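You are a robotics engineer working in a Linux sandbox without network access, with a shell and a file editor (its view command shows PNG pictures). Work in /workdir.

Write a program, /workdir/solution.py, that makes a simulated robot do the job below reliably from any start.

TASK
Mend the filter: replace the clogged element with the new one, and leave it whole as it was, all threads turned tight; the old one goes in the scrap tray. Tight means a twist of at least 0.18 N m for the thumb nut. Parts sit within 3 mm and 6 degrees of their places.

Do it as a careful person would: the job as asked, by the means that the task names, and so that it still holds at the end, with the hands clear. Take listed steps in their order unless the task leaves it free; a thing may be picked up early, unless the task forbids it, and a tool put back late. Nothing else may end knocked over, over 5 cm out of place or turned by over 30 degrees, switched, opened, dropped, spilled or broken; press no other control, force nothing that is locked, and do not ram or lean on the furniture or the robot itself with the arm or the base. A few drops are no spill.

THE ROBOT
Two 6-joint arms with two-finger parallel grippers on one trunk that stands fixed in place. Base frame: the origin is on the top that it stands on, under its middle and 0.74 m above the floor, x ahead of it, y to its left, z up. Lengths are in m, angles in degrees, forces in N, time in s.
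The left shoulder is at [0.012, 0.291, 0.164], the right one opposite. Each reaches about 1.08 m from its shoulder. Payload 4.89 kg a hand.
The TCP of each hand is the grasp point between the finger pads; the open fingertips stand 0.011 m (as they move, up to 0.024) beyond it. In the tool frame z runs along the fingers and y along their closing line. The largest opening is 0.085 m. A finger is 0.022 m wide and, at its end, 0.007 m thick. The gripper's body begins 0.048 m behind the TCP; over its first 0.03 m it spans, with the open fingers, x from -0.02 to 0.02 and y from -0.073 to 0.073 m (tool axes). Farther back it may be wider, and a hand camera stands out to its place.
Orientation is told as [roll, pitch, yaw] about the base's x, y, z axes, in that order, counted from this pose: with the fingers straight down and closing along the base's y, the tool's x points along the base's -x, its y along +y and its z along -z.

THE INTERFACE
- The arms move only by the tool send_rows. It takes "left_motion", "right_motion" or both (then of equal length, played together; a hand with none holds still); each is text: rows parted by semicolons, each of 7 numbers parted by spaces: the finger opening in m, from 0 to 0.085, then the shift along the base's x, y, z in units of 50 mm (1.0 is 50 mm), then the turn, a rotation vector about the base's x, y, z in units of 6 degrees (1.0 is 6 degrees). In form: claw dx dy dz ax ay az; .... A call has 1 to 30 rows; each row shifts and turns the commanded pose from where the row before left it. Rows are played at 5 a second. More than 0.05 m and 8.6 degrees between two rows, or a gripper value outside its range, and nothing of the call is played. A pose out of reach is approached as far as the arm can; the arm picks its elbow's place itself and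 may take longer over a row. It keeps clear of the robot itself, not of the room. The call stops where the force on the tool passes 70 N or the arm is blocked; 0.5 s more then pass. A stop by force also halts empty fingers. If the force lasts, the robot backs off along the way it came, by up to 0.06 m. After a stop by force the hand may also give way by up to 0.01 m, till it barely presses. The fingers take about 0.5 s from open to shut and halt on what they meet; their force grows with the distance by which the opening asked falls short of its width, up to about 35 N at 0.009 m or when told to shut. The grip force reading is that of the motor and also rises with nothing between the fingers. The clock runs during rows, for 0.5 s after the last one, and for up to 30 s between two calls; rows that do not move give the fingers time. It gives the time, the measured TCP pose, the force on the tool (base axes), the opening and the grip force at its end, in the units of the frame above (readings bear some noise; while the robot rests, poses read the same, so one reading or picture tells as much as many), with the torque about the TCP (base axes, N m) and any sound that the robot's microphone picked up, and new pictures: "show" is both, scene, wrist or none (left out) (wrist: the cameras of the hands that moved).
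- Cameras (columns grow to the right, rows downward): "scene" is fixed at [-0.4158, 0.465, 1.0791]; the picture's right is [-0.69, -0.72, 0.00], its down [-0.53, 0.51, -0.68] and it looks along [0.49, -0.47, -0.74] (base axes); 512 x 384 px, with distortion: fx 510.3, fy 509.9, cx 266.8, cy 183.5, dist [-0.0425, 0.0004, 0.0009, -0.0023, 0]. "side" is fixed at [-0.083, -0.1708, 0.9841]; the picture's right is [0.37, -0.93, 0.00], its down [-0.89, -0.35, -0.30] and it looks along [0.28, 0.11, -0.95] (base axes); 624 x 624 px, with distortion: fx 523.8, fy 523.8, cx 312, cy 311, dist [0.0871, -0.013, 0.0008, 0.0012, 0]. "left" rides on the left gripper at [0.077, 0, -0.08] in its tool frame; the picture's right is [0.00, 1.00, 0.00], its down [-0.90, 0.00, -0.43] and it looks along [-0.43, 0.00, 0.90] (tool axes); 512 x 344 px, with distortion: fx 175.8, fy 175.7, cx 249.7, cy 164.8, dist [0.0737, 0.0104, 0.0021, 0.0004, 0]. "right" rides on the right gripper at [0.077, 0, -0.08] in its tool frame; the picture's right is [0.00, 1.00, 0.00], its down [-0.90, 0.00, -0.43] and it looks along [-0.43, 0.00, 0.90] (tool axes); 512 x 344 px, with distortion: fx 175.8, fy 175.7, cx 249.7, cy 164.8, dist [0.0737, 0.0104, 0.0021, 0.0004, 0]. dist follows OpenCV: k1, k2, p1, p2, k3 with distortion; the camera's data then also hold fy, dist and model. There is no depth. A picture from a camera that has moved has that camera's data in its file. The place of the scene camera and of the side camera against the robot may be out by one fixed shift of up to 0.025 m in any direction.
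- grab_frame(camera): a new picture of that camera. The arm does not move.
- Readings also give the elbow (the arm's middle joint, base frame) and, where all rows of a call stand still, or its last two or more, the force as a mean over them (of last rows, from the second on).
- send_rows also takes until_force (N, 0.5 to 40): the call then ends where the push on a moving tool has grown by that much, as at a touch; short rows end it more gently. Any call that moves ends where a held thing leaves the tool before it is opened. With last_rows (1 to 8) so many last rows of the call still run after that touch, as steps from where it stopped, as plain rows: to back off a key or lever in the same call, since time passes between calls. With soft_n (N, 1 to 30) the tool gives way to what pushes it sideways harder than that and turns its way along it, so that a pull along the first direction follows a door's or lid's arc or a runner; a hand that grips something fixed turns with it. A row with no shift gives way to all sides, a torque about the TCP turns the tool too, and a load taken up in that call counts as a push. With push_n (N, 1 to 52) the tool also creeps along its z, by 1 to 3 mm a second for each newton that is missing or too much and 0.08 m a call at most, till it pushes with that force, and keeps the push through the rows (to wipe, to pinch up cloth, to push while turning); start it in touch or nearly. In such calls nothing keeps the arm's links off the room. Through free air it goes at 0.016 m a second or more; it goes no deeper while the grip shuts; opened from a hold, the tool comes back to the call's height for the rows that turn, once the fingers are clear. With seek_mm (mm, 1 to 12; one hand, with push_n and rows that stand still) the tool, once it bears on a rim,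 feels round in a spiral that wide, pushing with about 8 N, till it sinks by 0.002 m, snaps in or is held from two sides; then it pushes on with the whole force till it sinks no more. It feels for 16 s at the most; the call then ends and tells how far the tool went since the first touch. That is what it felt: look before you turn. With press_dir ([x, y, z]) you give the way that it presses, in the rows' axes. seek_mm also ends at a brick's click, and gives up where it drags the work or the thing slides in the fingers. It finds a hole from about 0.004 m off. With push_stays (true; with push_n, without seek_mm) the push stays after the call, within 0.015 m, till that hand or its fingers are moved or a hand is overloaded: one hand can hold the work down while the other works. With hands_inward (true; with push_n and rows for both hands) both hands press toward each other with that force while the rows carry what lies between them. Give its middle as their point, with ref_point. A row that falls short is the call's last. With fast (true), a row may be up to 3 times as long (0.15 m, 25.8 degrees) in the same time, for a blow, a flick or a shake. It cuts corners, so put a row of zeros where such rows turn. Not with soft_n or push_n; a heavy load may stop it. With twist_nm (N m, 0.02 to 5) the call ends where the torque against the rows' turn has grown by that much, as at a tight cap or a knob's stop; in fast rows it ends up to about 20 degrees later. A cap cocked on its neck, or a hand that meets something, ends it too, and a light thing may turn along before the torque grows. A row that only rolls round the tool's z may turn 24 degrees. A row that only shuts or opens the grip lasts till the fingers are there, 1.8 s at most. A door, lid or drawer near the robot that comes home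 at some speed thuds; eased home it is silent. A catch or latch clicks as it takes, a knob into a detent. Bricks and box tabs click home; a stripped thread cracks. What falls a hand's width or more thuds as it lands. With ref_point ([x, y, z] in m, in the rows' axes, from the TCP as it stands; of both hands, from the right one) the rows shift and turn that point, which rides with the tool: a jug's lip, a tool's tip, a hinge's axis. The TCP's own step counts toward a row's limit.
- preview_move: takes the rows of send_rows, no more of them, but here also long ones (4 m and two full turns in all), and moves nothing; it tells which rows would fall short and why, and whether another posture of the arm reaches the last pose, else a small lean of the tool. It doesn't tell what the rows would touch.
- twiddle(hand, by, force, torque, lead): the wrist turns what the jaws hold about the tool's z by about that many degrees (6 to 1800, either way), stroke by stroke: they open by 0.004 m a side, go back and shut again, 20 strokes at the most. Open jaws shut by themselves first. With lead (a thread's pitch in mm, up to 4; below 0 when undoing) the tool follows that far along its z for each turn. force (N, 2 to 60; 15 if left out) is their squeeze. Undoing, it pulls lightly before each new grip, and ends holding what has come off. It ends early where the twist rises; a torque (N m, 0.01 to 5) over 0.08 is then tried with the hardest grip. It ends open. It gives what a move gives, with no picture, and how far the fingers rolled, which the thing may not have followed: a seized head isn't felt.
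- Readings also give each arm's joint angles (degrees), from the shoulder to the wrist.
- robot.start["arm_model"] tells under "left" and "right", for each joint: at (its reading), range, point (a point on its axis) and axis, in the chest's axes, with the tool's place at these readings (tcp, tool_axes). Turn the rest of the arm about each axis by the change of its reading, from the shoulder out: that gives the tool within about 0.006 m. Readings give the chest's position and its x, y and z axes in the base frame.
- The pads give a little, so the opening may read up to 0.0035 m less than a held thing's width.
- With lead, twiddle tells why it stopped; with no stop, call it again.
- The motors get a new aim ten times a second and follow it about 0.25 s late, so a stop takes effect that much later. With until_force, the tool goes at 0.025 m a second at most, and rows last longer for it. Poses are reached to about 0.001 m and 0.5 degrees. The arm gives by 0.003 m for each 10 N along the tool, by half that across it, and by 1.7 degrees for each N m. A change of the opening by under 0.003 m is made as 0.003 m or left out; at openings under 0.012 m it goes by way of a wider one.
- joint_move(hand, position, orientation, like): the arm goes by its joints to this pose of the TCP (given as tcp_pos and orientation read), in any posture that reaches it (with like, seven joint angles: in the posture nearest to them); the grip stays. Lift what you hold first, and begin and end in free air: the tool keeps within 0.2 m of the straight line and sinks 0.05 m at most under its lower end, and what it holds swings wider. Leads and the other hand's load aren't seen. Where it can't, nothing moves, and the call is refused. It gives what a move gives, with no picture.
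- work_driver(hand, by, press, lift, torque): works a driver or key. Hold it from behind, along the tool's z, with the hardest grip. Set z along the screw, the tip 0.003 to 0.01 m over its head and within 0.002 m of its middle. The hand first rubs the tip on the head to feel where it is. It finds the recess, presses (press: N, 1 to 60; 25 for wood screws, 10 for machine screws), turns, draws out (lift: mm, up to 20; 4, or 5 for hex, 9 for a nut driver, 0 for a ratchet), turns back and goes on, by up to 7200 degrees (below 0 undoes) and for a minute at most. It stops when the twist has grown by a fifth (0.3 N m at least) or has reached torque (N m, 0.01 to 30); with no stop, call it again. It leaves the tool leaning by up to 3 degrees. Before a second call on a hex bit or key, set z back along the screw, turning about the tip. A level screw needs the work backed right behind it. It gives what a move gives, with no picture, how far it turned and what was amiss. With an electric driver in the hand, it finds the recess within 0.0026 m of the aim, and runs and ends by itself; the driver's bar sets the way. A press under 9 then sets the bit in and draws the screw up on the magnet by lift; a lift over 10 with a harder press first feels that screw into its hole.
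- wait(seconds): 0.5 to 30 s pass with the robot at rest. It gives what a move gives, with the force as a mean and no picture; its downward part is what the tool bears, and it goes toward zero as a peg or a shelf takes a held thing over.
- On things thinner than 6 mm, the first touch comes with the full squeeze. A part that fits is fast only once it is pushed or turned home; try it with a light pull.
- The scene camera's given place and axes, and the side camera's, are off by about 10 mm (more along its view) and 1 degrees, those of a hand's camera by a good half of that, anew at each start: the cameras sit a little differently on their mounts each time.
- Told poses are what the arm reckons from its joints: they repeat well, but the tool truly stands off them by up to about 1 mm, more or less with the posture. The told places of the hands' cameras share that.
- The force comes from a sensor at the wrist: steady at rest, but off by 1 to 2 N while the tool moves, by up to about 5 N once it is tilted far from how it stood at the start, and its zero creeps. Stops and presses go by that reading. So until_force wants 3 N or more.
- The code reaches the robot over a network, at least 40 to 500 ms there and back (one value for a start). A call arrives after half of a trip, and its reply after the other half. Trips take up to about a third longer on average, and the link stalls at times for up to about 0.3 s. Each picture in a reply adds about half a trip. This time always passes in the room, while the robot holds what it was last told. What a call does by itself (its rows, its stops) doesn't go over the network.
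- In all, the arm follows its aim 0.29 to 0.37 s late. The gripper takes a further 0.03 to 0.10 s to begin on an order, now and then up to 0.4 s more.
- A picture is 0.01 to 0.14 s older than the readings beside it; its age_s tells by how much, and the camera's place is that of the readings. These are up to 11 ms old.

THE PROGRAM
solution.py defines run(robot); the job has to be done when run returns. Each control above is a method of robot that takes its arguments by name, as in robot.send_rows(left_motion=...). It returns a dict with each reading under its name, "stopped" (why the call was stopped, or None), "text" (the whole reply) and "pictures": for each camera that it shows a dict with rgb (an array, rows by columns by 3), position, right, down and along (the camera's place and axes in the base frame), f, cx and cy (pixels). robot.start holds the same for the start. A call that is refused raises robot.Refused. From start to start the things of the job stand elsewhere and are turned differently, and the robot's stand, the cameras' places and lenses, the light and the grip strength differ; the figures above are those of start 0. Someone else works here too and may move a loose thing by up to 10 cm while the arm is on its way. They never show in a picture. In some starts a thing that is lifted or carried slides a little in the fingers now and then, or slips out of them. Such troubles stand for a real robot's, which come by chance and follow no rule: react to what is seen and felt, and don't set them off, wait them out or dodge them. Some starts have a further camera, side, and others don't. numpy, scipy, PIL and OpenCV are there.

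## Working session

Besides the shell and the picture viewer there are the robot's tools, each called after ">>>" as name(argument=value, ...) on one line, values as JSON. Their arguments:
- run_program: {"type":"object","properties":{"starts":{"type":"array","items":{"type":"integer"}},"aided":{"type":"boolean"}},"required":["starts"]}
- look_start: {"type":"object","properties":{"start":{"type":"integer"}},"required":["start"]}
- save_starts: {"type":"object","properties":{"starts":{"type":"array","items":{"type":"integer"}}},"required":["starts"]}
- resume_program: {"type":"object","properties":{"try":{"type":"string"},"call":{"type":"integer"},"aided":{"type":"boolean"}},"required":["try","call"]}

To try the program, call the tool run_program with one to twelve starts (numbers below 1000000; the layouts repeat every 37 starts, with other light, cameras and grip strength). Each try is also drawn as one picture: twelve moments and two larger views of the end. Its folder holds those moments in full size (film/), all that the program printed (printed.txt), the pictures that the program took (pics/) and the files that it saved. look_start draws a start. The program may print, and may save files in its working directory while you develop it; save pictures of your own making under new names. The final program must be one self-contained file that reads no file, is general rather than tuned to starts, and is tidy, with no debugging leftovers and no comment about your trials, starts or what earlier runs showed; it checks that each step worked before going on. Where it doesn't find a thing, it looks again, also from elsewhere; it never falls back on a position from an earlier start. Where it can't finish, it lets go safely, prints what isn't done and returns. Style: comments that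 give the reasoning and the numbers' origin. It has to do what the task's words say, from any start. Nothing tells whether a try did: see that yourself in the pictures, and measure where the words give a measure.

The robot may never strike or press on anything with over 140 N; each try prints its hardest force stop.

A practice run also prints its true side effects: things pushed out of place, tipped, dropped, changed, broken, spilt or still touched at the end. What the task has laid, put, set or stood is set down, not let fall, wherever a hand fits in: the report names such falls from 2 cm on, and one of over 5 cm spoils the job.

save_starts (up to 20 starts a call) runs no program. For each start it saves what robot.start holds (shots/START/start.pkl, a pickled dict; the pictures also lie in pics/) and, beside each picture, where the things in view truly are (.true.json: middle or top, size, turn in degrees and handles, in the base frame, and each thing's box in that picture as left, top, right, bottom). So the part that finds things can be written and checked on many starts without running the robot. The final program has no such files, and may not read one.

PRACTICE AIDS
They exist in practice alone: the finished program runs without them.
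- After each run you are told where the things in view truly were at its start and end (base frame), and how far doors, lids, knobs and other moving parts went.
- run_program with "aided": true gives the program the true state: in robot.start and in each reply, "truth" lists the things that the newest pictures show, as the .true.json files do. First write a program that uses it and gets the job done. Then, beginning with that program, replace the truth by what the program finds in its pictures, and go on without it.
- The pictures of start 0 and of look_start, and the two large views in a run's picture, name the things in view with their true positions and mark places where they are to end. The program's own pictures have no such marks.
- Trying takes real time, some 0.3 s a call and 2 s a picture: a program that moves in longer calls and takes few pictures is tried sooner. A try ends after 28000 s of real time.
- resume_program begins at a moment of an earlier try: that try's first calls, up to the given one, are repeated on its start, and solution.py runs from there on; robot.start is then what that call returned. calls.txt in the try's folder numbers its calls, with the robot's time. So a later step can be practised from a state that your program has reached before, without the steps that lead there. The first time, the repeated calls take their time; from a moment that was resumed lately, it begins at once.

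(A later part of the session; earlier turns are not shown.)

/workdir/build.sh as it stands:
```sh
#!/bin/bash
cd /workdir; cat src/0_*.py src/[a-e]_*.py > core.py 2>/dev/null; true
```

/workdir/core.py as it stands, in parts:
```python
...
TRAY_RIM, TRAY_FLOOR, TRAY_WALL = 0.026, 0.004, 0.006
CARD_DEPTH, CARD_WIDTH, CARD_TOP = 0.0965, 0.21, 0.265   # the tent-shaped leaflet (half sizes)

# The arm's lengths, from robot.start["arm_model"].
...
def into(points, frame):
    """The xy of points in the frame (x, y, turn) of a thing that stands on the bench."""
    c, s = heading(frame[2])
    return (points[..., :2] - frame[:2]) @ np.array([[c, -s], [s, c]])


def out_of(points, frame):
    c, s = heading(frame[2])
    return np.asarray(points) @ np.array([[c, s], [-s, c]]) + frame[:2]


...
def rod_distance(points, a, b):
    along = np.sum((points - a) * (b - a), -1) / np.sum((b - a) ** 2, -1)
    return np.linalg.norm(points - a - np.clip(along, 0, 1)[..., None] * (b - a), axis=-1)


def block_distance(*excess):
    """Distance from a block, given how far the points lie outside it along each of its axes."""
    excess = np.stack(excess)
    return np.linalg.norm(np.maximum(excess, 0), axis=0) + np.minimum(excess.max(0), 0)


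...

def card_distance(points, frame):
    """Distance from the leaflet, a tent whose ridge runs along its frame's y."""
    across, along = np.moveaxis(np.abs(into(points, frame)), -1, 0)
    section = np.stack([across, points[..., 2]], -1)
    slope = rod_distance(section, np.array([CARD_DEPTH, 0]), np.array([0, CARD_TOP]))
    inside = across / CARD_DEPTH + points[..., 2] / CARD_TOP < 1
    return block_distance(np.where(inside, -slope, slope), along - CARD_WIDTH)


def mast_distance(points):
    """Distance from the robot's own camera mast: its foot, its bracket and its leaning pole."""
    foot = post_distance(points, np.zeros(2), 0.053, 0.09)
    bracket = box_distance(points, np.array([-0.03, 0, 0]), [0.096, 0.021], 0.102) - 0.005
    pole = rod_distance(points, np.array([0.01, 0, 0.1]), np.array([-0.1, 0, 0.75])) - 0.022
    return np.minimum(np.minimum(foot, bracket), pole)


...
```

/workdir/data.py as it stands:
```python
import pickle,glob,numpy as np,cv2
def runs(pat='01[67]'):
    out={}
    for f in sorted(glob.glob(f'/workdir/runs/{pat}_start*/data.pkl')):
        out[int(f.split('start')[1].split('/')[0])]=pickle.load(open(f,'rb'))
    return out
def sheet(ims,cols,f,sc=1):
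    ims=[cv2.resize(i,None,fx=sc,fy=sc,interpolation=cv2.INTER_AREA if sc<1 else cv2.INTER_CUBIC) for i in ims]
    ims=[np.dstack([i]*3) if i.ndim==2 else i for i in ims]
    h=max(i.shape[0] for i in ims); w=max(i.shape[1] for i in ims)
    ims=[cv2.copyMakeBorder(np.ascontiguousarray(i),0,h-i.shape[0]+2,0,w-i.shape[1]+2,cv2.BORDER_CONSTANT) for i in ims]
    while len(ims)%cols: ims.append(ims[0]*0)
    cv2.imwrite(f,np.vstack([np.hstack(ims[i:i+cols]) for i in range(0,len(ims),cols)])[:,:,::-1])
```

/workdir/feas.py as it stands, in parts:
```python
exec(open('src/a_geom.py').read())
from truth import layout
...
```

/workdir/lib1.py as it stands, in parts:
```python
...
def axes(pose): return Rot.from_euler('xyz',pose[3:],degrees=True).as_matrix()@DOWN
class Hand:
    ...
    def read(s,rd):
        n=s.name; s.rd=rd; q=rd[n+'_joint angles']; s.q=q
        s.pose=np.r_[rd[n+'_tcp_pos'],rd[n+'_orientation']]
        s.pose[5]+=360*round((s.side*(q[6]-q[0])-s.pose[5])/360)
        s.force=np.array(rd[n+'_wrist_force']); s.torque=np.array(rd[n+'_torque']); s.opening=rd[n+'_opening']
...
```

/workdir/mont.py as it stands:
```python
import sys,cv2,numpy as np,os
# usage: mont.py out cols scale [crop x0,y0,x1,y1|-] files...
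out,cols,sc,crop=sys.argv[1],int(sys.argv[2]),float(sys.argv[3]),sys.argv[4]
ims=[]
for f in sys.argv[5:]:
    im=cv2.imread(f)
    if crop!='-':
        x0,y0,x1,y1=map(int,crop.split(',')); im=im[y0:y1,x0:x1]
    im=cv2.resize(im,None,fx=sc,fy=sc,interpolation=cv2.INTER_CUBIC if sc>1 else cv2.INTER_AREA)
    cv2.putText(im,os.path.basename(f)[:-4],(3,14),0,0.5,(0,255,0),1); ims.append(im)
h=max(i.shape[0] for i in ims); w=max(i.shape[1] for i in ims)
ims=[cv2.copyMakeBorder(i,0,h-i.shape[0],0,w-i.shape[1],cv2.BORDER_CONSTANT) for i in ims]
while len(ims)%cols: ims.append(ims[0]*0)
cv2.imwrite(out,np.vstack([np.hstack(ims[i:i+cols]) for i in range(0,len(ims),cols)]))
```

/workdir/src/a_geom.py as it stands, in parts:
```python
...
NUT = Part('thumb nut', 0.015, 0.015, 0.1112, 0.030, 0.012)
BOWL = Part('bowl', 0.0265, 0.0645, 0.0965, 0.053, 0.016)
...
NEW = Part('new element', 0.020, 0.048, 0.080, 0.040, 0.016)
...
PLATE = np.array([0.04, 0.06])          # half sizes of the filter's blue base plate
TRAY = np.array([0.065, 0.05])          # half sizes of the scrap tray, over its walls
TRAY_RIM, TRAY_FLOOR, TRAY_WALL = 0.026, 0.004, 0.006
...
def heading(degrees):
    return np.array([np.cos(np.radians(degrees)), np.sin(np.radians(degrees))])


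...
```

View /workdir/v/a.png

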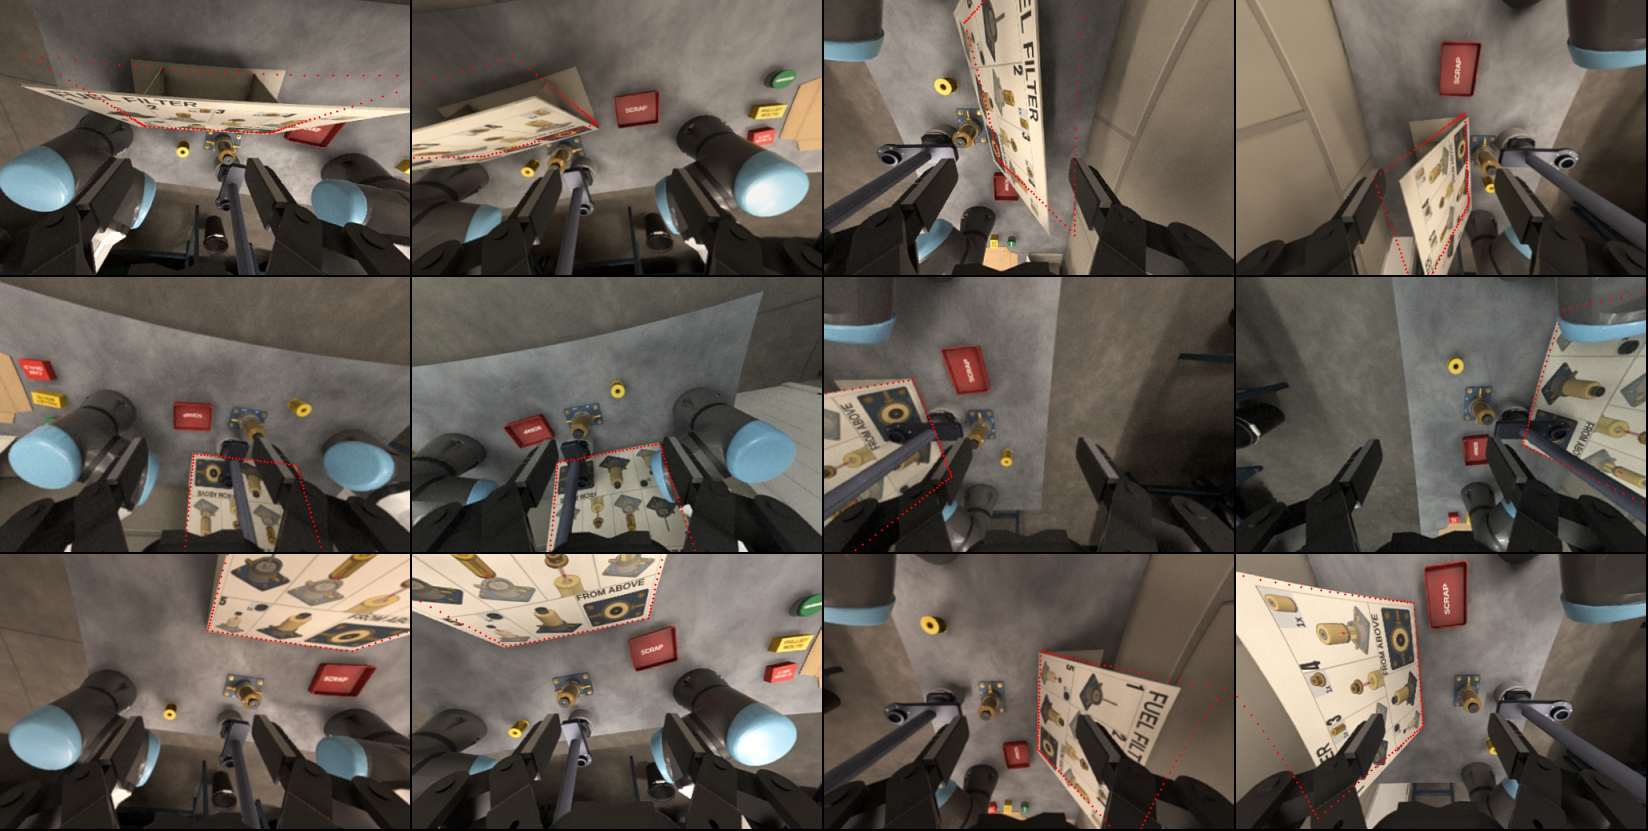

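View /workdir/v/b.png

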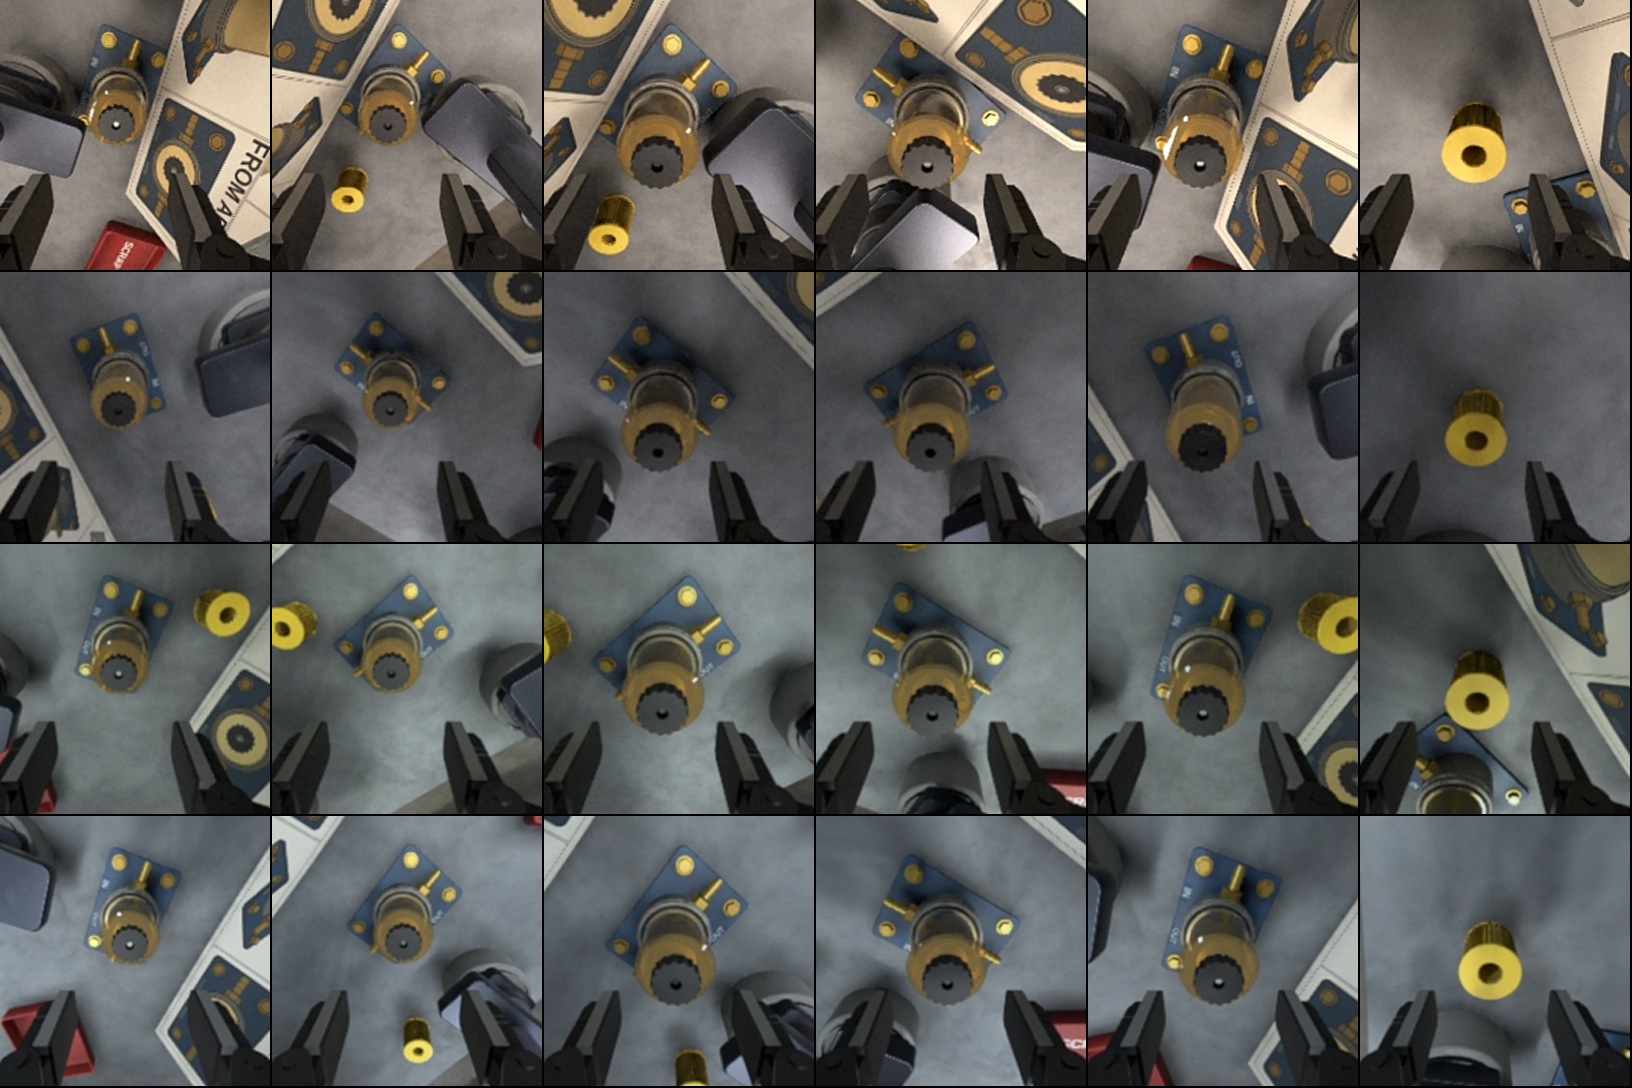

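```bash
cd /workdir; python3 - <<'E'
import re
s=open('src/a_geom.py').read()
s=s.replace('''CARD_DEPTH, CARD_WIDTH, CARD_TOP = 0.0965, 0.21, 0.265   # the tent-shaped leaflet (half sizes)
''','''# The leaflet is an A3 card leaning on a strut. Its frame lies at the middle of its lower edge.
CARD_HALF, CARD_LEAN, CARD_TOP, CARD_BACK = 0.21, 0.137, 0.265, 0.193
''')
a=s.index('def card_distance'); b=s.index('def mast_distance')
s=s[:a]+'''def card_distance(points, frame):
    """Distance from the leaflet, taken as a solid wedge from its face back to its strut."""
    back, along = np.moveaxis(into(points, frame), -1, 0)
    section, ridge = np.stack([back, points[..., 2]], -1), np.array([CARD_LEAN, CARD_TOP])
    skin = np.minimum(rod_distance(section, np.zeros(2), ridge),
                      rod_distance(section, np.array([CARD_BACK, 0]), ridge))
    inside = points[..., 2] < np.interp(back, [0, CARD_LEAN, CARD_BACK], [0, CARD_TOP, 0])
    return block_distance(np.where(inside, -skin, skin), np.abs(along) - CARD_HALF)


'''+s[b:]
open('src/a_geom.py','w').write(s)
E
cat > src/b_see.py <<'E'


# ---------------------------------------------------------------------------------------------
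# Seeing. Only the hands' cameras are used: the fixed ones are often hidden behind the arms.
# ---------------------------------------------------------------------------------------------

CELL = 0.004    # the grid on which things are first searched for
GRID = np.stack(np.meshgrid(np.arange(-0.16, 0.48, CELL), np.arange(-0.46, 0.46, CELL),
                            indexing='ij'), -1)


def raised(xy, z):
    return np.concatenate([xy, np.broadcast_to(z, np.shape(xy)[:-1])[..., None]], -1)


def ramp(values, low, high):
    return np.clip((values - low) / (high - low), 0, 1)


class Camera:
    """What is learnt about one hand's camera."""

    def __init__(self):
        self.mount = np.zeros(6)    # its true seat: shift and turn (radians) in its own axes
        self.grey = None            # the colour that it gives the grey bench


class View:
    """One picture, with maps of how yellow, red, blue and light each pixel is."""

    def __init__(self, camera, picture):
        self.camera, self.picture = camera, picture
        self.position = np.array(picture['position'])
        self.axes = np.array([picture['right'], picture['down'], picture['along']])
        self.rgb = cv2.GaussianBlur(picture['rgb'].astype(np.float32), (0, 0), 0.6)
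        if camera.grey is None:
            # Most of what lies between the arms is bare bench.
            bench = self.sample(self.rgb, raised(GRID[35:95, 45:185], 0)).reshape(-1, 3)
            level = np.nanmedian(bench[:, 1])
            camera.grey = level * np.nanmedian((bench + 1) / (bench[:, 1:2] + 1), 0)
        self.rgb *= 100 / camera.grey.astype(np.float32)
        r, g, b = np.moveaxis(self.rgb, -1, 0)
        top = self.rgb.max(-1) + 12     # the 12 keeps the grain of dark pixels from counting
        self.yellow = (np.minimum(r, g) - b) / top
        self.red = (r - np.maximum(g, b)) / top
        self.blue = (b - r) / top
        self.light = (r + g) / 200

    def project(self, points, mount=None):
        """Pixels of points in the base frame; far off the picture for those not in front."""
        mount = self.camera.mount if mount is None else mount
        local = (points - self.position) @ self.axes.T - mount[:3]
        local = local @ Rotation.from_rotvec(mount[3:]).as_matrix()
        x, y = np.moveaxis(local[..., :2] / np.maximum(local[..., 2:], 1e-3), -1, 0)
        k1, k2, p1, p2, k3 = self.picture['dist']
        r2 = np.minimum(x * x + y * y, 4)
        radial = 1 + r2 * (k1 + r2 * (k2 + r2 * k3))
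        u = x * radial + 2 * p1 * x * y + p2 * (r2 + 2 * x * x)
        v = y * radial + 2 * p2 * x * y + p1 * (r2 + 2 * y * y)
        pixels = np.stack([u * self.picture['f'] + self.picture['cx'],
                           v * self.picture['fy'] + self.picture['cy']], -1)
        return np.where((local[..., 2:] > 0.01) & (r2[..., None] < 4), pixels, -1000)

    def sample(self, image, points):
        """A map's values at a table of points; NaN outside the picture."""
        pixels = self.project(points).astype(np.float32)
        return cv2.remap(image.astype(np.float32), pixels, None, cv2.INTER_LINEAR,
                         borderValue=[np.nan] * 3)

    def beside_card(self, card):
        """A map that is 0 on the leaflet, whose drawings look just like the real things."""
        mask = np.ones(self.light.shape, np.uint8)
        if card is not None:
            pixels = self.project(card_points(card, *np.mgrid[0:1:30j, -1:1:40j]))
            for i, j in np.ndindex(29, 39):
                patch = pixels[[i, i + 1, i + 1, i], [j, j, j + 1, j + 1]]
                if patch.min() > -1000:
                    cv2.fillConvexPoly(mask, patch.round().astype(np.int32), 0)
        return mask


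def card_points(frame, up, along):
    """Points of the leaflet's face; `up` runs from 0 to 1 and `along` from -1 to 1."""
    return raised(out_of(np.stack([up * CARD_LEAN, along * CARD_HALF], -1), frame), up * CARD_TOP)
E
./build.sh; cat > tv.py <<'E'
from data import *
from core import *
def views(d,tags):
    cams={'left':Camera(),'right':Camera()}
    sh=[x for x in d['shots'] if x['tag']=='survey']
    for x in sh[::-1]: View(cams[x['hand']],x['pic'])
    return [View(cams[x['hand']],x['pic']) for x in d['shots'] if x['tag'] in tags]
def true_card(d):
    c=d['truth']['filter leaflet']; fr=np.r_[c['centre'][:2],c['yaw']+90]; fr[:2]=out_of(np.array([-0.0965,0]),fr); return fr
E
python3 - <<'E'
from tv import *
D=runs(); ims=[]
for s,k in ((38,2),(43,3),(52,0),(44,3),(50,2),(60,1)):
    v=views(D[s],['survey'])[k]; m=v.beside_card(true_card(D[s]))
    im=np.clip(v.rgb,0,255).astype(np.uint8); im[...,2]=np.where(m,im[...,2],255)
    ims+=[im,np.clip(np.dstack([v.red*400,v.yellow*400,v.blue*400]),0,255).astype(np.uint8),(ramp(v.yellow,0.02,0.07)*ramp(-v.yellow,-0.3,-0.22)*ramp(v.light,0.7,1.2)*255).astype(np.uint8)]
sheet(ims,3,'v/a.png',0.85)
E
```

```text
(no output)
```

View /workdir/v/a.png

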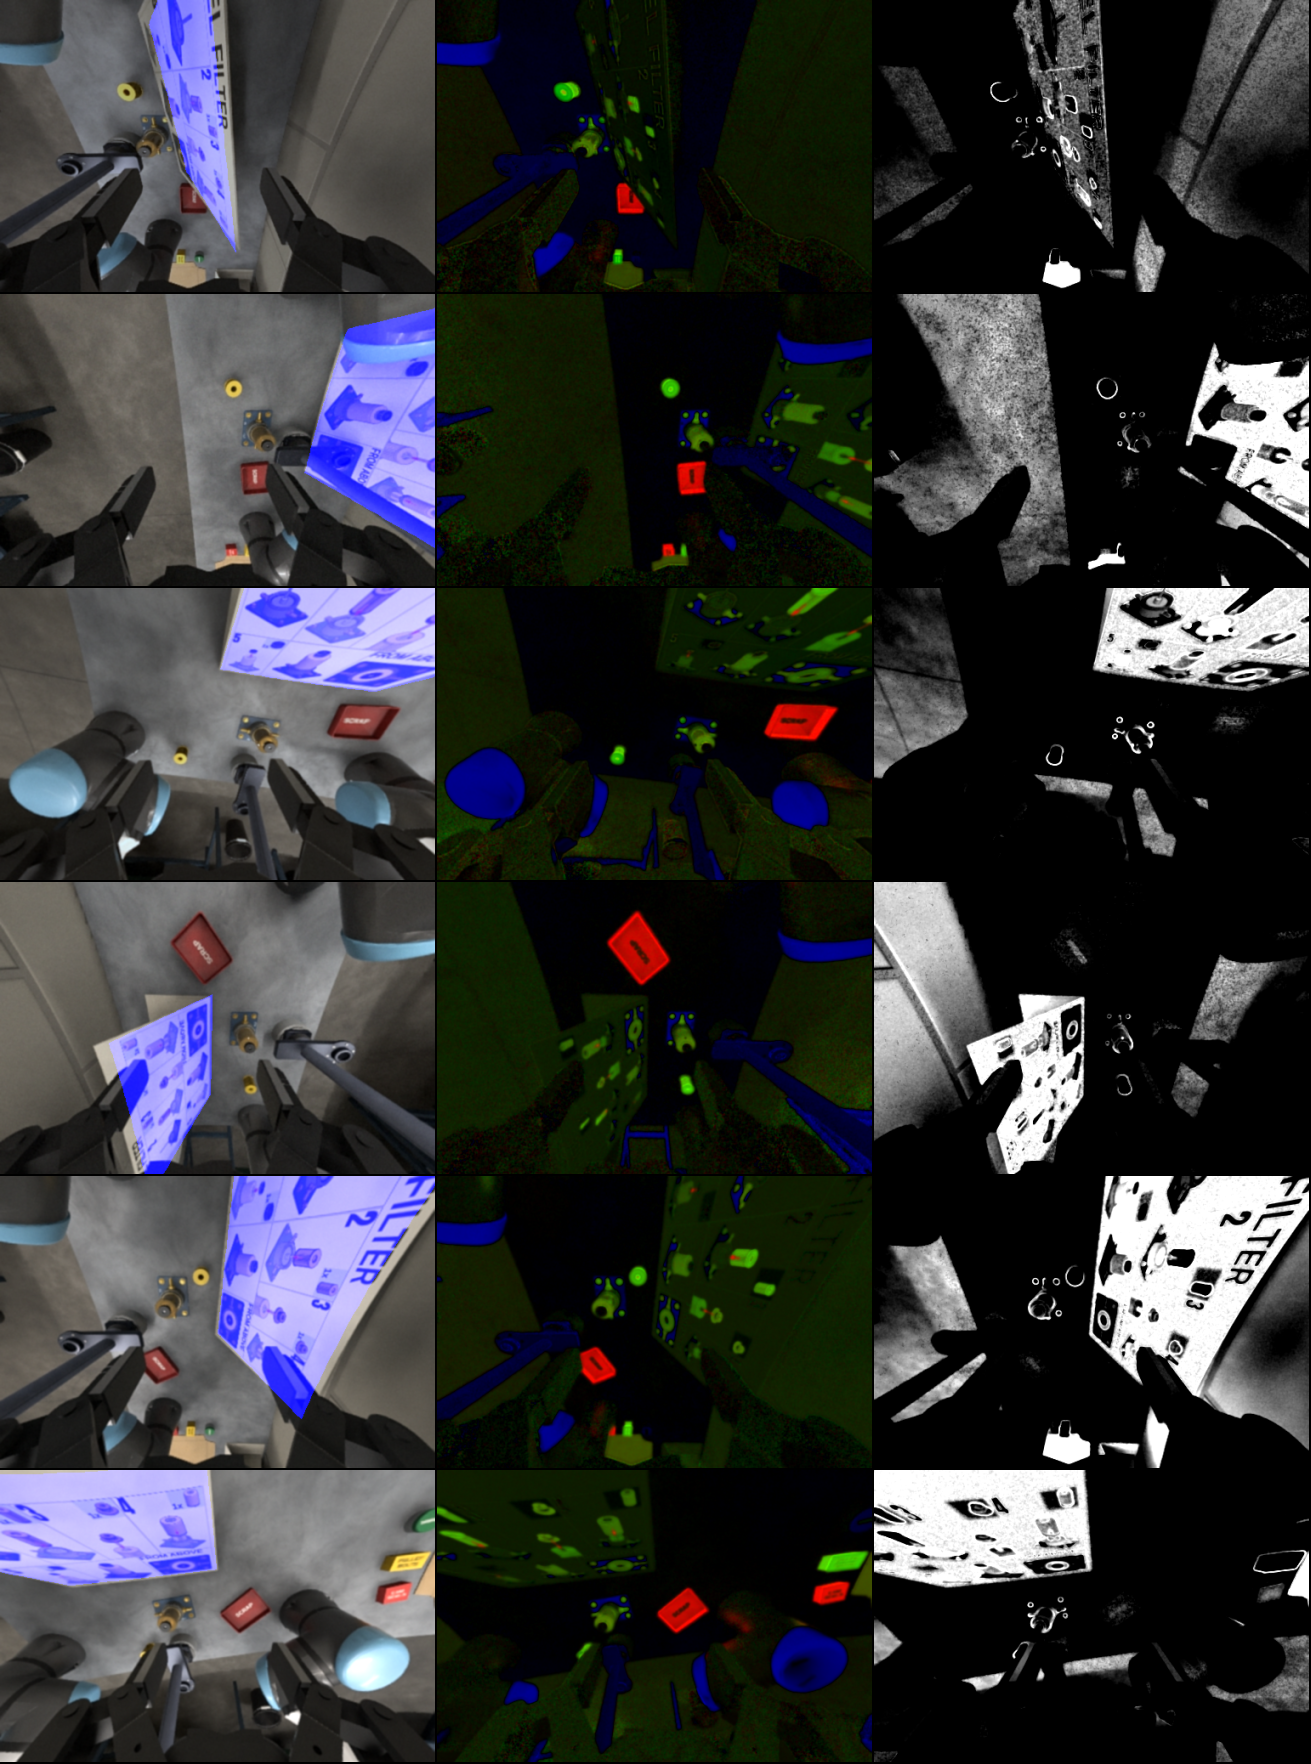

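```bash
cd /workdir; python3 - <<'E'
s=open('src/b_see.py').read()
s=s.replace('''GRID = np.stack(np.meshgrid(np.arange(-0.16, 0.48, CELL), np.arange(-0.46, 0.46, CELL),
                            indexing='ij'), -1)
''','''GRID = np.moveaxis(np.mgrid[-0.24:0.52:CELL, -0.44:0.44:CELL], 0, -1)
''')
a=s.index('        if camera.grey is None'); b=s.index('        self.rgb *= 100')
s=s[:a]+'''        if camera.grey is None:
            camera.grey = self.bench_colour()
'''+s[b:]
s=s.replace('''    def project(self''','''    def bench_colour(self):
        """Much of what lies between the arms is bench, which is bluer than leaflet and floor."""
        points = raised(np.moveaxis(np.mgrid[-0.03:0.2:CELL, -0.3:0.3:CELL], 0, -1), 0)
        colours = self.sample(self.rgb, points).reshape(-1, 3)
        colours = colours[colours[:, 1] > 0.6 * np.nanmedian(colours[:, 1])]
        order = np.argsort(colours[:, 2] / (colours[:, 0] + 1))
        return np.median(colours[order[int(0.5 * len(order)):int(0.8 * len(order))]], 0)

    def project(self''')
s+='''

def ring(radius, count=24):
    return radius * heading(np.arange(count) * 360 / count).T


def outline(half, count=8):
    """Points round a rectangle."""
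    corners = np.array([[1, 1], [-1, 1], [-1, -1], [1, -1], [1, 1]]) * half
    return np.concatenate([np.linspace(a, b, count, False) for a, b in zip(corners, corners[1:])])


def search(views, marks, turns=(0,), allowed=True):
    """The frame (x, y, turn) at which a pattern fits the views best, and its mean score.

    marks(view) lists the pattern as (map, height, points, weight): the map should be 1 at these
    points where the weight is positive and 0 where it is negative. A thing fits in all views
    only at its true place and height, which is what tells it from look-alikes.
    """
    pad, (rows, columns) = 70, GRID.shape[:2]
    total = np.zeros((len(turns), rows, columns), np.float32)
    for view in views:
        score = np.zeros_like(total)
        for image, z, points, weight in marks(view):
            layer = np.pad(np.nan_to_num(view.sample(image, raised(GRID, z))), pad)
            layer *= weight / len(points)
            for k, turn in enumerate(turns):
                for i, j in np.rint(out_of(points, [0, 0, turn]) / CELL).astype(int) + pad:
                    score[k] += layer[i:i + rows, j:j + columns]
        total += np.maximum(score, 0) / len(views)
    total = ndimage.gaussian_filter(total, (0, 0.7, 0.7)) * allowed
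    k, i, j = np.unravel_index(total.argmax(), total.shape)
    # The middle of the peak is finer than the grid.
    peak = np.maximum(total[k] - 0.85 * total[k, i, j] + 1e-9, 0)
    peak *= np.linalg.norm(GRID - GRID[i, j], axis=-1) < 0.03
    return np.r_[np.tensordot(peak, GRID) / peak.sum(), turns[k]], total[k, i, j]


def find_card(views):
    """The leaflet: cream just inside its lower and side edges, and not just outside."""
    def marks(view):
        cream = ramp(view.yellow, 0.02, 0.07) * ramp(view.light, 0.6, 1.2)
        foot = np.linspace([0, -CARD_HALF], [0, CARD_HALF], 16)
        found = [(cream, 0.012, foot + [0.006, 0], 0.5), (cream, 0, foot - [0.01, 0], -0.5)]
        for up in np.linspace(0.1, 0.7, 5):
            for inset, weight in ((0.008, 0.1), (-0.008, -0.1)):
                edges = [[up * CARD_LEAN, way * (CARD_HALF - inset)] for way in (-1, 1)]
                found.append((cream, up * CARD_TOP, edges, weight))
        return found
    return search(views, marks, np.r_[-24:25:2, 156:205:2])


def find_filter(views, card):
    """The filter: a blue plate under a dark nut, with the bowl's amber top round the nut."""
    def marks(view):
        blue = ramp(view.blue, 0.1, 0.22) * view.beside_card(card)
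        amber = ramp(view.yellow, 0.1, 0.3) * view.beside_card(card)
        return [(blue, 0.004, outline(PLATE - 0.006), 0.8), (blue, 0, outline(PLATE + 0.01), -0.8),
                (amber, BOWL.home, ring(0.022), 0.6), (amber, NUT.home, ring(0.007), -0.6),
                (amber, BOWL.home, ring(0.036), -0.3)]
    return search(views, marks, np.arange(-90, 90, 10))


def find_tray(views, card):
    """The tray: red along its rim and on its floor, and not round it."""
    def marks(view):
        red = ramp(view.red, 0.25, 0.4) * view.beside_card(card)
        return [(red, TRAY_RIM, outline(TRAY - 0.005), 0.7), (red, TRAY_FLOOR, ring(0.035), 0.3),
                (red, TRAY_RIM, outline(TRAY + 0.007), -0.7)]
    return search(views, marks, np.arange(-90, 90, 5))


def find_element(views, card, allowed=True):
    """The new element: its top is a purer yellow than any brass."""
    def marks(view):
        yellow = ramp(view.yellow, 0.4, 0.52) * view.beside_card(card)
        return [(yellow, NEW.height, ring(0.014), 1), (yellow, NEW.height, ring(0.028), -0.7)]
    return search(views, marks, allowed=allowed)
'''
open('src/b_see.py','w').write(s)
E
sed -i 's/CARD_TOP, CARD_BACK = 0.21, 0.137,/CARD_TOP, CARD_BACK = 0.21, 0.145,/' src/a_geom.py; ./build.sh
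cat > t1.py <<'E'
from tv import *
import time
D=runs()
for s,d in D.items():
    V=views(d,['survey']); th=d['truth']; t0=time.time()
    c,sc=find_card(V); e=c-true_card(d); o=f'{s} card {sc:.2f} {np.round(e[:2]*1000)} {(e[2]+180)%360-180:.0f}'
    def second(fn,f,r):
        import core
        old=core.search
        core.search=lambda v,m,t=(0,),allowed=True: old(v,m,t,np.linalg.norm(GRID-f[:2],axis=-1)>r)
        x=fn(V,c)[1]; core.search=old; return x
    f,sc=find_filter(V,c); o+=f" | filt {sc:.2f}/{second(find_filter,f,0.04):.2f} {np.round((f[:2]-th['thumb nut']['centre'][:2])*1000)} {f[2]:.0f}"
    f,sc=find_tray(V,c); o+=f" | tray {sc:.2f}/{second(find_tray,f,0.12):.2f} {np.round((f[:2]-th['scrap tray']['top'][:2])*1000)} {(f[2]-th['scrap tray']['yaw']+90)%180-90:.0f}"
    f,sc=find_element(V,c); o+=f" | el {sc:.2f}/{second(find_element,f,0.05):.2f} {np.round((f[:2]-th['new element']['centre'][:2])*1000)}"
    print(o,f'{time.time()-t0:.1f}')
E
python3 t1.py
```

```text
37 card 0.66 [-2.  1.] 0 | filt 0.40/0.14 [ 1. -0.] -10 | tray 0.61/0.04 [4. 4.] 2 | el 0.38/0.05 [14.  2.] 1.3
38 card 0.26 [ 3. 23.] 5 | filt 0.29/0.15 [-10.   6.] 10 | tray 0.53/0.03 [-5.  1.] 2 | el 0.31/0.05 [-2. -0.] 1.3
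39 card 0.54 [-3.  3.] -1 | filt 0.40/0.16 [0. 2.] 10 | tray 0.65/0.04 [6. 6.] 2 | el 0.26/0.03 [16.  8.] 1.3
40 card 0.46 [-4. -7.] 0 | filt 0.38/0.14 [-1. -6.] 10 | tray 0.59/0.04 [ 5. -1.] 2 | el 0.45/0.08 [ 7. -7.] 1.3
41 card 0.46 [-2. -4.] 0 | filt 0.31/0.16 [ 2. -2.] 10 | tray 0.49/0.03 [ 2. -5.] 0 | el 0.34/0.04 [11. -1.] 1.3
42 card 0.53 [-1. -3.] 0 | filt 0.35/0.16 [0. 1.] -10 | tray 0.65/0.03 [3. 1.] -6 | el 0.22/0.07 [7. 4.] 1.3
43 card 0.35 [6. 8.] 3 | filt 0.43/0.15 [3. 2.] 10 | tray 0.70/0.04 [4. 1.] 3 | el 0.51/0.03 [4. 9.] 1.2
44 card 0.51 [1. 3.] -1 | filt 0.40/0.15 [3. 1.] -10 | tray 0.72/0.07 [1. 5.] 1 | el 0.55/0.04 [ 6. -2.] 1.3
45 card 0.44 [ 3. -8.] 1 | filt 0.37/0.15 [ 5. -1.] 0 | tray 0.72/0.03 [6. 7.] 1 | el 0.47/0.05 [ 10. -11.] 1.3
46 card 0.52 [0. 1.] 0 | filt 0.37/0.16 [1. 2.] 10 | tray 0.61/0.04 [7. 8.] -4 | el 0.46/0.03 [ 7. -2.] 1.3
47 card 0.43 [ 1. -2.] 0 | filt 0.38/0.17 [-1.  1.] 10 | tray 0.67/0.07 [-1. -3.] 0 | el 0.54/0.06 [3. 3.] 1.3
48 card 0.41 [ 5. -5.] -1 | filt 0.24/0.14 [ 3. -1.] 30 | tray 0.58/0.07 [9. 3.] -3 | el 0.37/0.11 [15. -1.] 1.3
49 card 0.52 [ 6. -2.] 1 | filt 0.39/0.17 [7. 2.] -10 | tray 0.70/0.04 [10.  5.] 2 | el 0.22/0.01 [19.  5.] 1.3
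50 card 0.36 [ 3. -4.] 0 | filt 0.28/0.16 [4. 6.] 10 | tray 0.62/0.03 [7. 5.] -3 | el 0.40/0.08 [ 7. -1.] 1.3
51 card 0.44 [0. 3.] -1 | filt 0.28/0.14 [ 2. -0.] 10 | tray 0.67/0.04 [ 4. -1.] -3 | el 0.16/0.00 [19. -8.] 1.3
52 card 0.59 [-4.  4.] -1 | filt 0.43/0.16 [ 0. -0.] 10 | tray 0.76/0.06 [2. 3.] -1 | el 0.49/0.05 [ 6. -2.] 1.3
54 card 0.36 [-171.   -7.] -177 | filt 0.43/0.15 [ 1. -0.] -10 | tray 0.66/0.02 [ 3. -4.] 4 | el 0.36/0.03 [1. 9.] 1.3
55 card 0.52 [-5. -1.] 0 | filt 0.46/0.14 [-0.  2.] -10 | tray 0.72/0.03 [2. 6.] 4 | el 0.47/0.18 [ 6. -1.] 1.3
57 card 0.50 [-1. -0.] 1 | filt 0.38/0.15 [1. 1.] 0 | tray 0.58/0.04 [4. 2.] 4 | el 0.37/0.10 [1. 0.] 1.3
59 card 0.38 [ 2. 10.] -1 | filt 0.26/0.13 [-4. 10.] 10 | tray 0.57/0.02 [ 1. 15.] 3 | el 0.15/0.14 [19. 15.] 1.3
60 card 0.47 [-1. -2.] 1 | filt 0.35/0.15 [-1. -3.] 10 | tray 0.70/0.03 [5. 3.] -2 | el 0.22/0.02 [15.  5.] 1.3
62 card 0.50 [-0.  0.] -1 | filt 0.41/0.15 [ 4. -1.] 10 | tray 0.74/0.05 [7. 3.] -1 | el 0.15/0.05 [16. -7.] 1.3
63 card 0.43 [5. 5.] -1 | filt 0.36/0.15 [5. 1.] -10 | tray 0.69/0.03 [10.  9.] 0 | el 0.12/0.00 [22.  1.] 1.3
68 card 0.47 [-2. -2.] 0 | filt 0.40/0.15 [-2. -1.] 10 | tray 0.61/0.09 [3. 5.] -3 | el 0.45/0.08 [  2. -12.] 1.3
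```

```bash
cd /workdir; python3 - <<'E'
from tv import *
D=runs()
for s,d in list(D.items())[::2]:
    V=views(d,['survey']); th=d['truth']
    E=np.array(th['new element']['centre'][:2]); F=np.array(th['thumb nut']['centre'][:2])
    o=f'{s}'
    for v in V:
        g=np.moveaxis(np.mgrid[-0.03:0.03:0.002,-0.03:0.03:0.002],0,-1)
        y=v.sample(v.yellow,raised(E+g,0.048)); r=v.sample(v.red,raised(E+g,0.048)); m=y>0.3
        y2=v.sample(v.yellow,raised(F+g,0.0965)); r2=v.sample(v.red,raised(F+g,0.0965)); m2=y2>0.15
        b=v.sample(v.blue,raised(F+g*2,0.004))
        o+=' | E %.2f %.2f B %.2f %.2f pl %.2f'%(np.median(y[m]) if m.any() else 0,np.median(r[m]) if m.any() else 0,np.median(y2[m2]),np.median(r2[m2]),np.nanpercentile(b,90))
    print(o)
E
```

```text
37 | E 0.44 0.13 B 0.30 0.18 pl 0.14 | E 0.45 0.13 B 0.27 0.18 pl 0.20 | E 0.46 0.13 B 0.27 0.17 pl 0.11 | E 0.47 0.14 B 0.27 0.17 pl 0.20
39 | E 0.44 0.11 B 0.29 0.18 pl 0.14 | E 0.42 0.13 B 0.27 0.17 pl 0.20 | E 0.45 0.12 B 0.27 0.17 pl 0.12 | E 0.43 0.14 B 0.27 0.17 pl 0.20
41 | E 0.44 0.12 B 0.29 0.18 pl 0.14 | E 0.47 0.14 B 0.29 0.17 pl 0.20 | E 0.43 0.13 B 0.28 0.17 pl 0.12 | E 0.48 0.14 B 0.28 0.17 pl 0.22
43 | E 0.52 0.14 B 0.27 0.17 pl 0.25 | E 0.48 0.13 B 0.25 0.16 pl 0.25 | E 0.49 0.14 B 0.26 0.17 pl 0.23 | E 0.46 0.13 B 0.27 0.17 pl 0.22
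45 | E 0.49 0.13 B 0.27 0.17 pl 0.22 | E 0.46 0.14 B 0.25 0.16 pl 0.10 | E 0.43 0.14 B 0.27 0.17 pl 0.07 | E 0.48 0.15 B 0.27 0.16 pl 0.24
47 | E 0.48 0.15 B 0.27 0.18 pl 0.23 | E 0.47 0.14 B 0.26 0.16 pl 0.18 | E 0.46 0.14 B 0.27 0.17 pl 0.15 | E 0.49 0.15 B 0.27 0.17 pl 0.27
49 | E 0.44 0.13 B 0.29 0.18 pl 0.15 | E 0.33 0.16 B 0.28 0.17 pl 0.18 | E 0.45 0.13 B 0.28 0.17 pl 0.13 | E 0.00 0.00 B 0.27 0.17 pl 0.21
51 | E 0.44 0.03 B 0.27 0.17 pl 0.15 | E 0.35 0.15 B 0.27 0.18 pl 0.17 | E 0.42 0.01 B 0.26 0.17 pl 0.15 | E 0.35 0.14 B 0.25 0.17 pl 0.20
54 | E 0.48 0.10 B 0.27 0.16 pl 0.25 | E 0.43 0.06 B 0.26 0.16 pl 0.22 | E 0.46 0.09 B 0.25 0.16 pl 0.23 | E 0.44 0.06 B 0.26 0.16 pl 0.20
57 | E 0.45 0.12 B 0.26 0.17 pl 0.24 | E 0.45 0.13 B 0.27 0.17 pl 0.12 | E 0.44 0.13 B 0.27 0.18 pl 0.08 | E 0.47 0.14 B 0.27 0.16 pl 0.24
60 | E 0.43 0.13 B 0.28 0.18 pl 0.14 | E 0.36 0.13 B 0.27 0.18 pl 0.19 | E 0.45 0.13 B 0.26 0.17 pl 0.13 | E 0.00 0.00 B 0.26 0.16 pl 0.21
63 | E 0.00 0.00 B 0.27 0.17 pl 0.20 | E 0.41 0.09 B 0.26 0.16 pl 0.16 | E 0.42 0.08 B 0.28 0.17 pl 0.14 | E 0.31 0.16 B 0.27 0.17 pl 0.21
```

```bash
cd /workdir; python3 mont.py v/a.png 8 1.5 185,110,315,260 runs/008_start0/pics/*_left.png runs/009_start0/pics/*_left.png
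```

```text
(no output)
```

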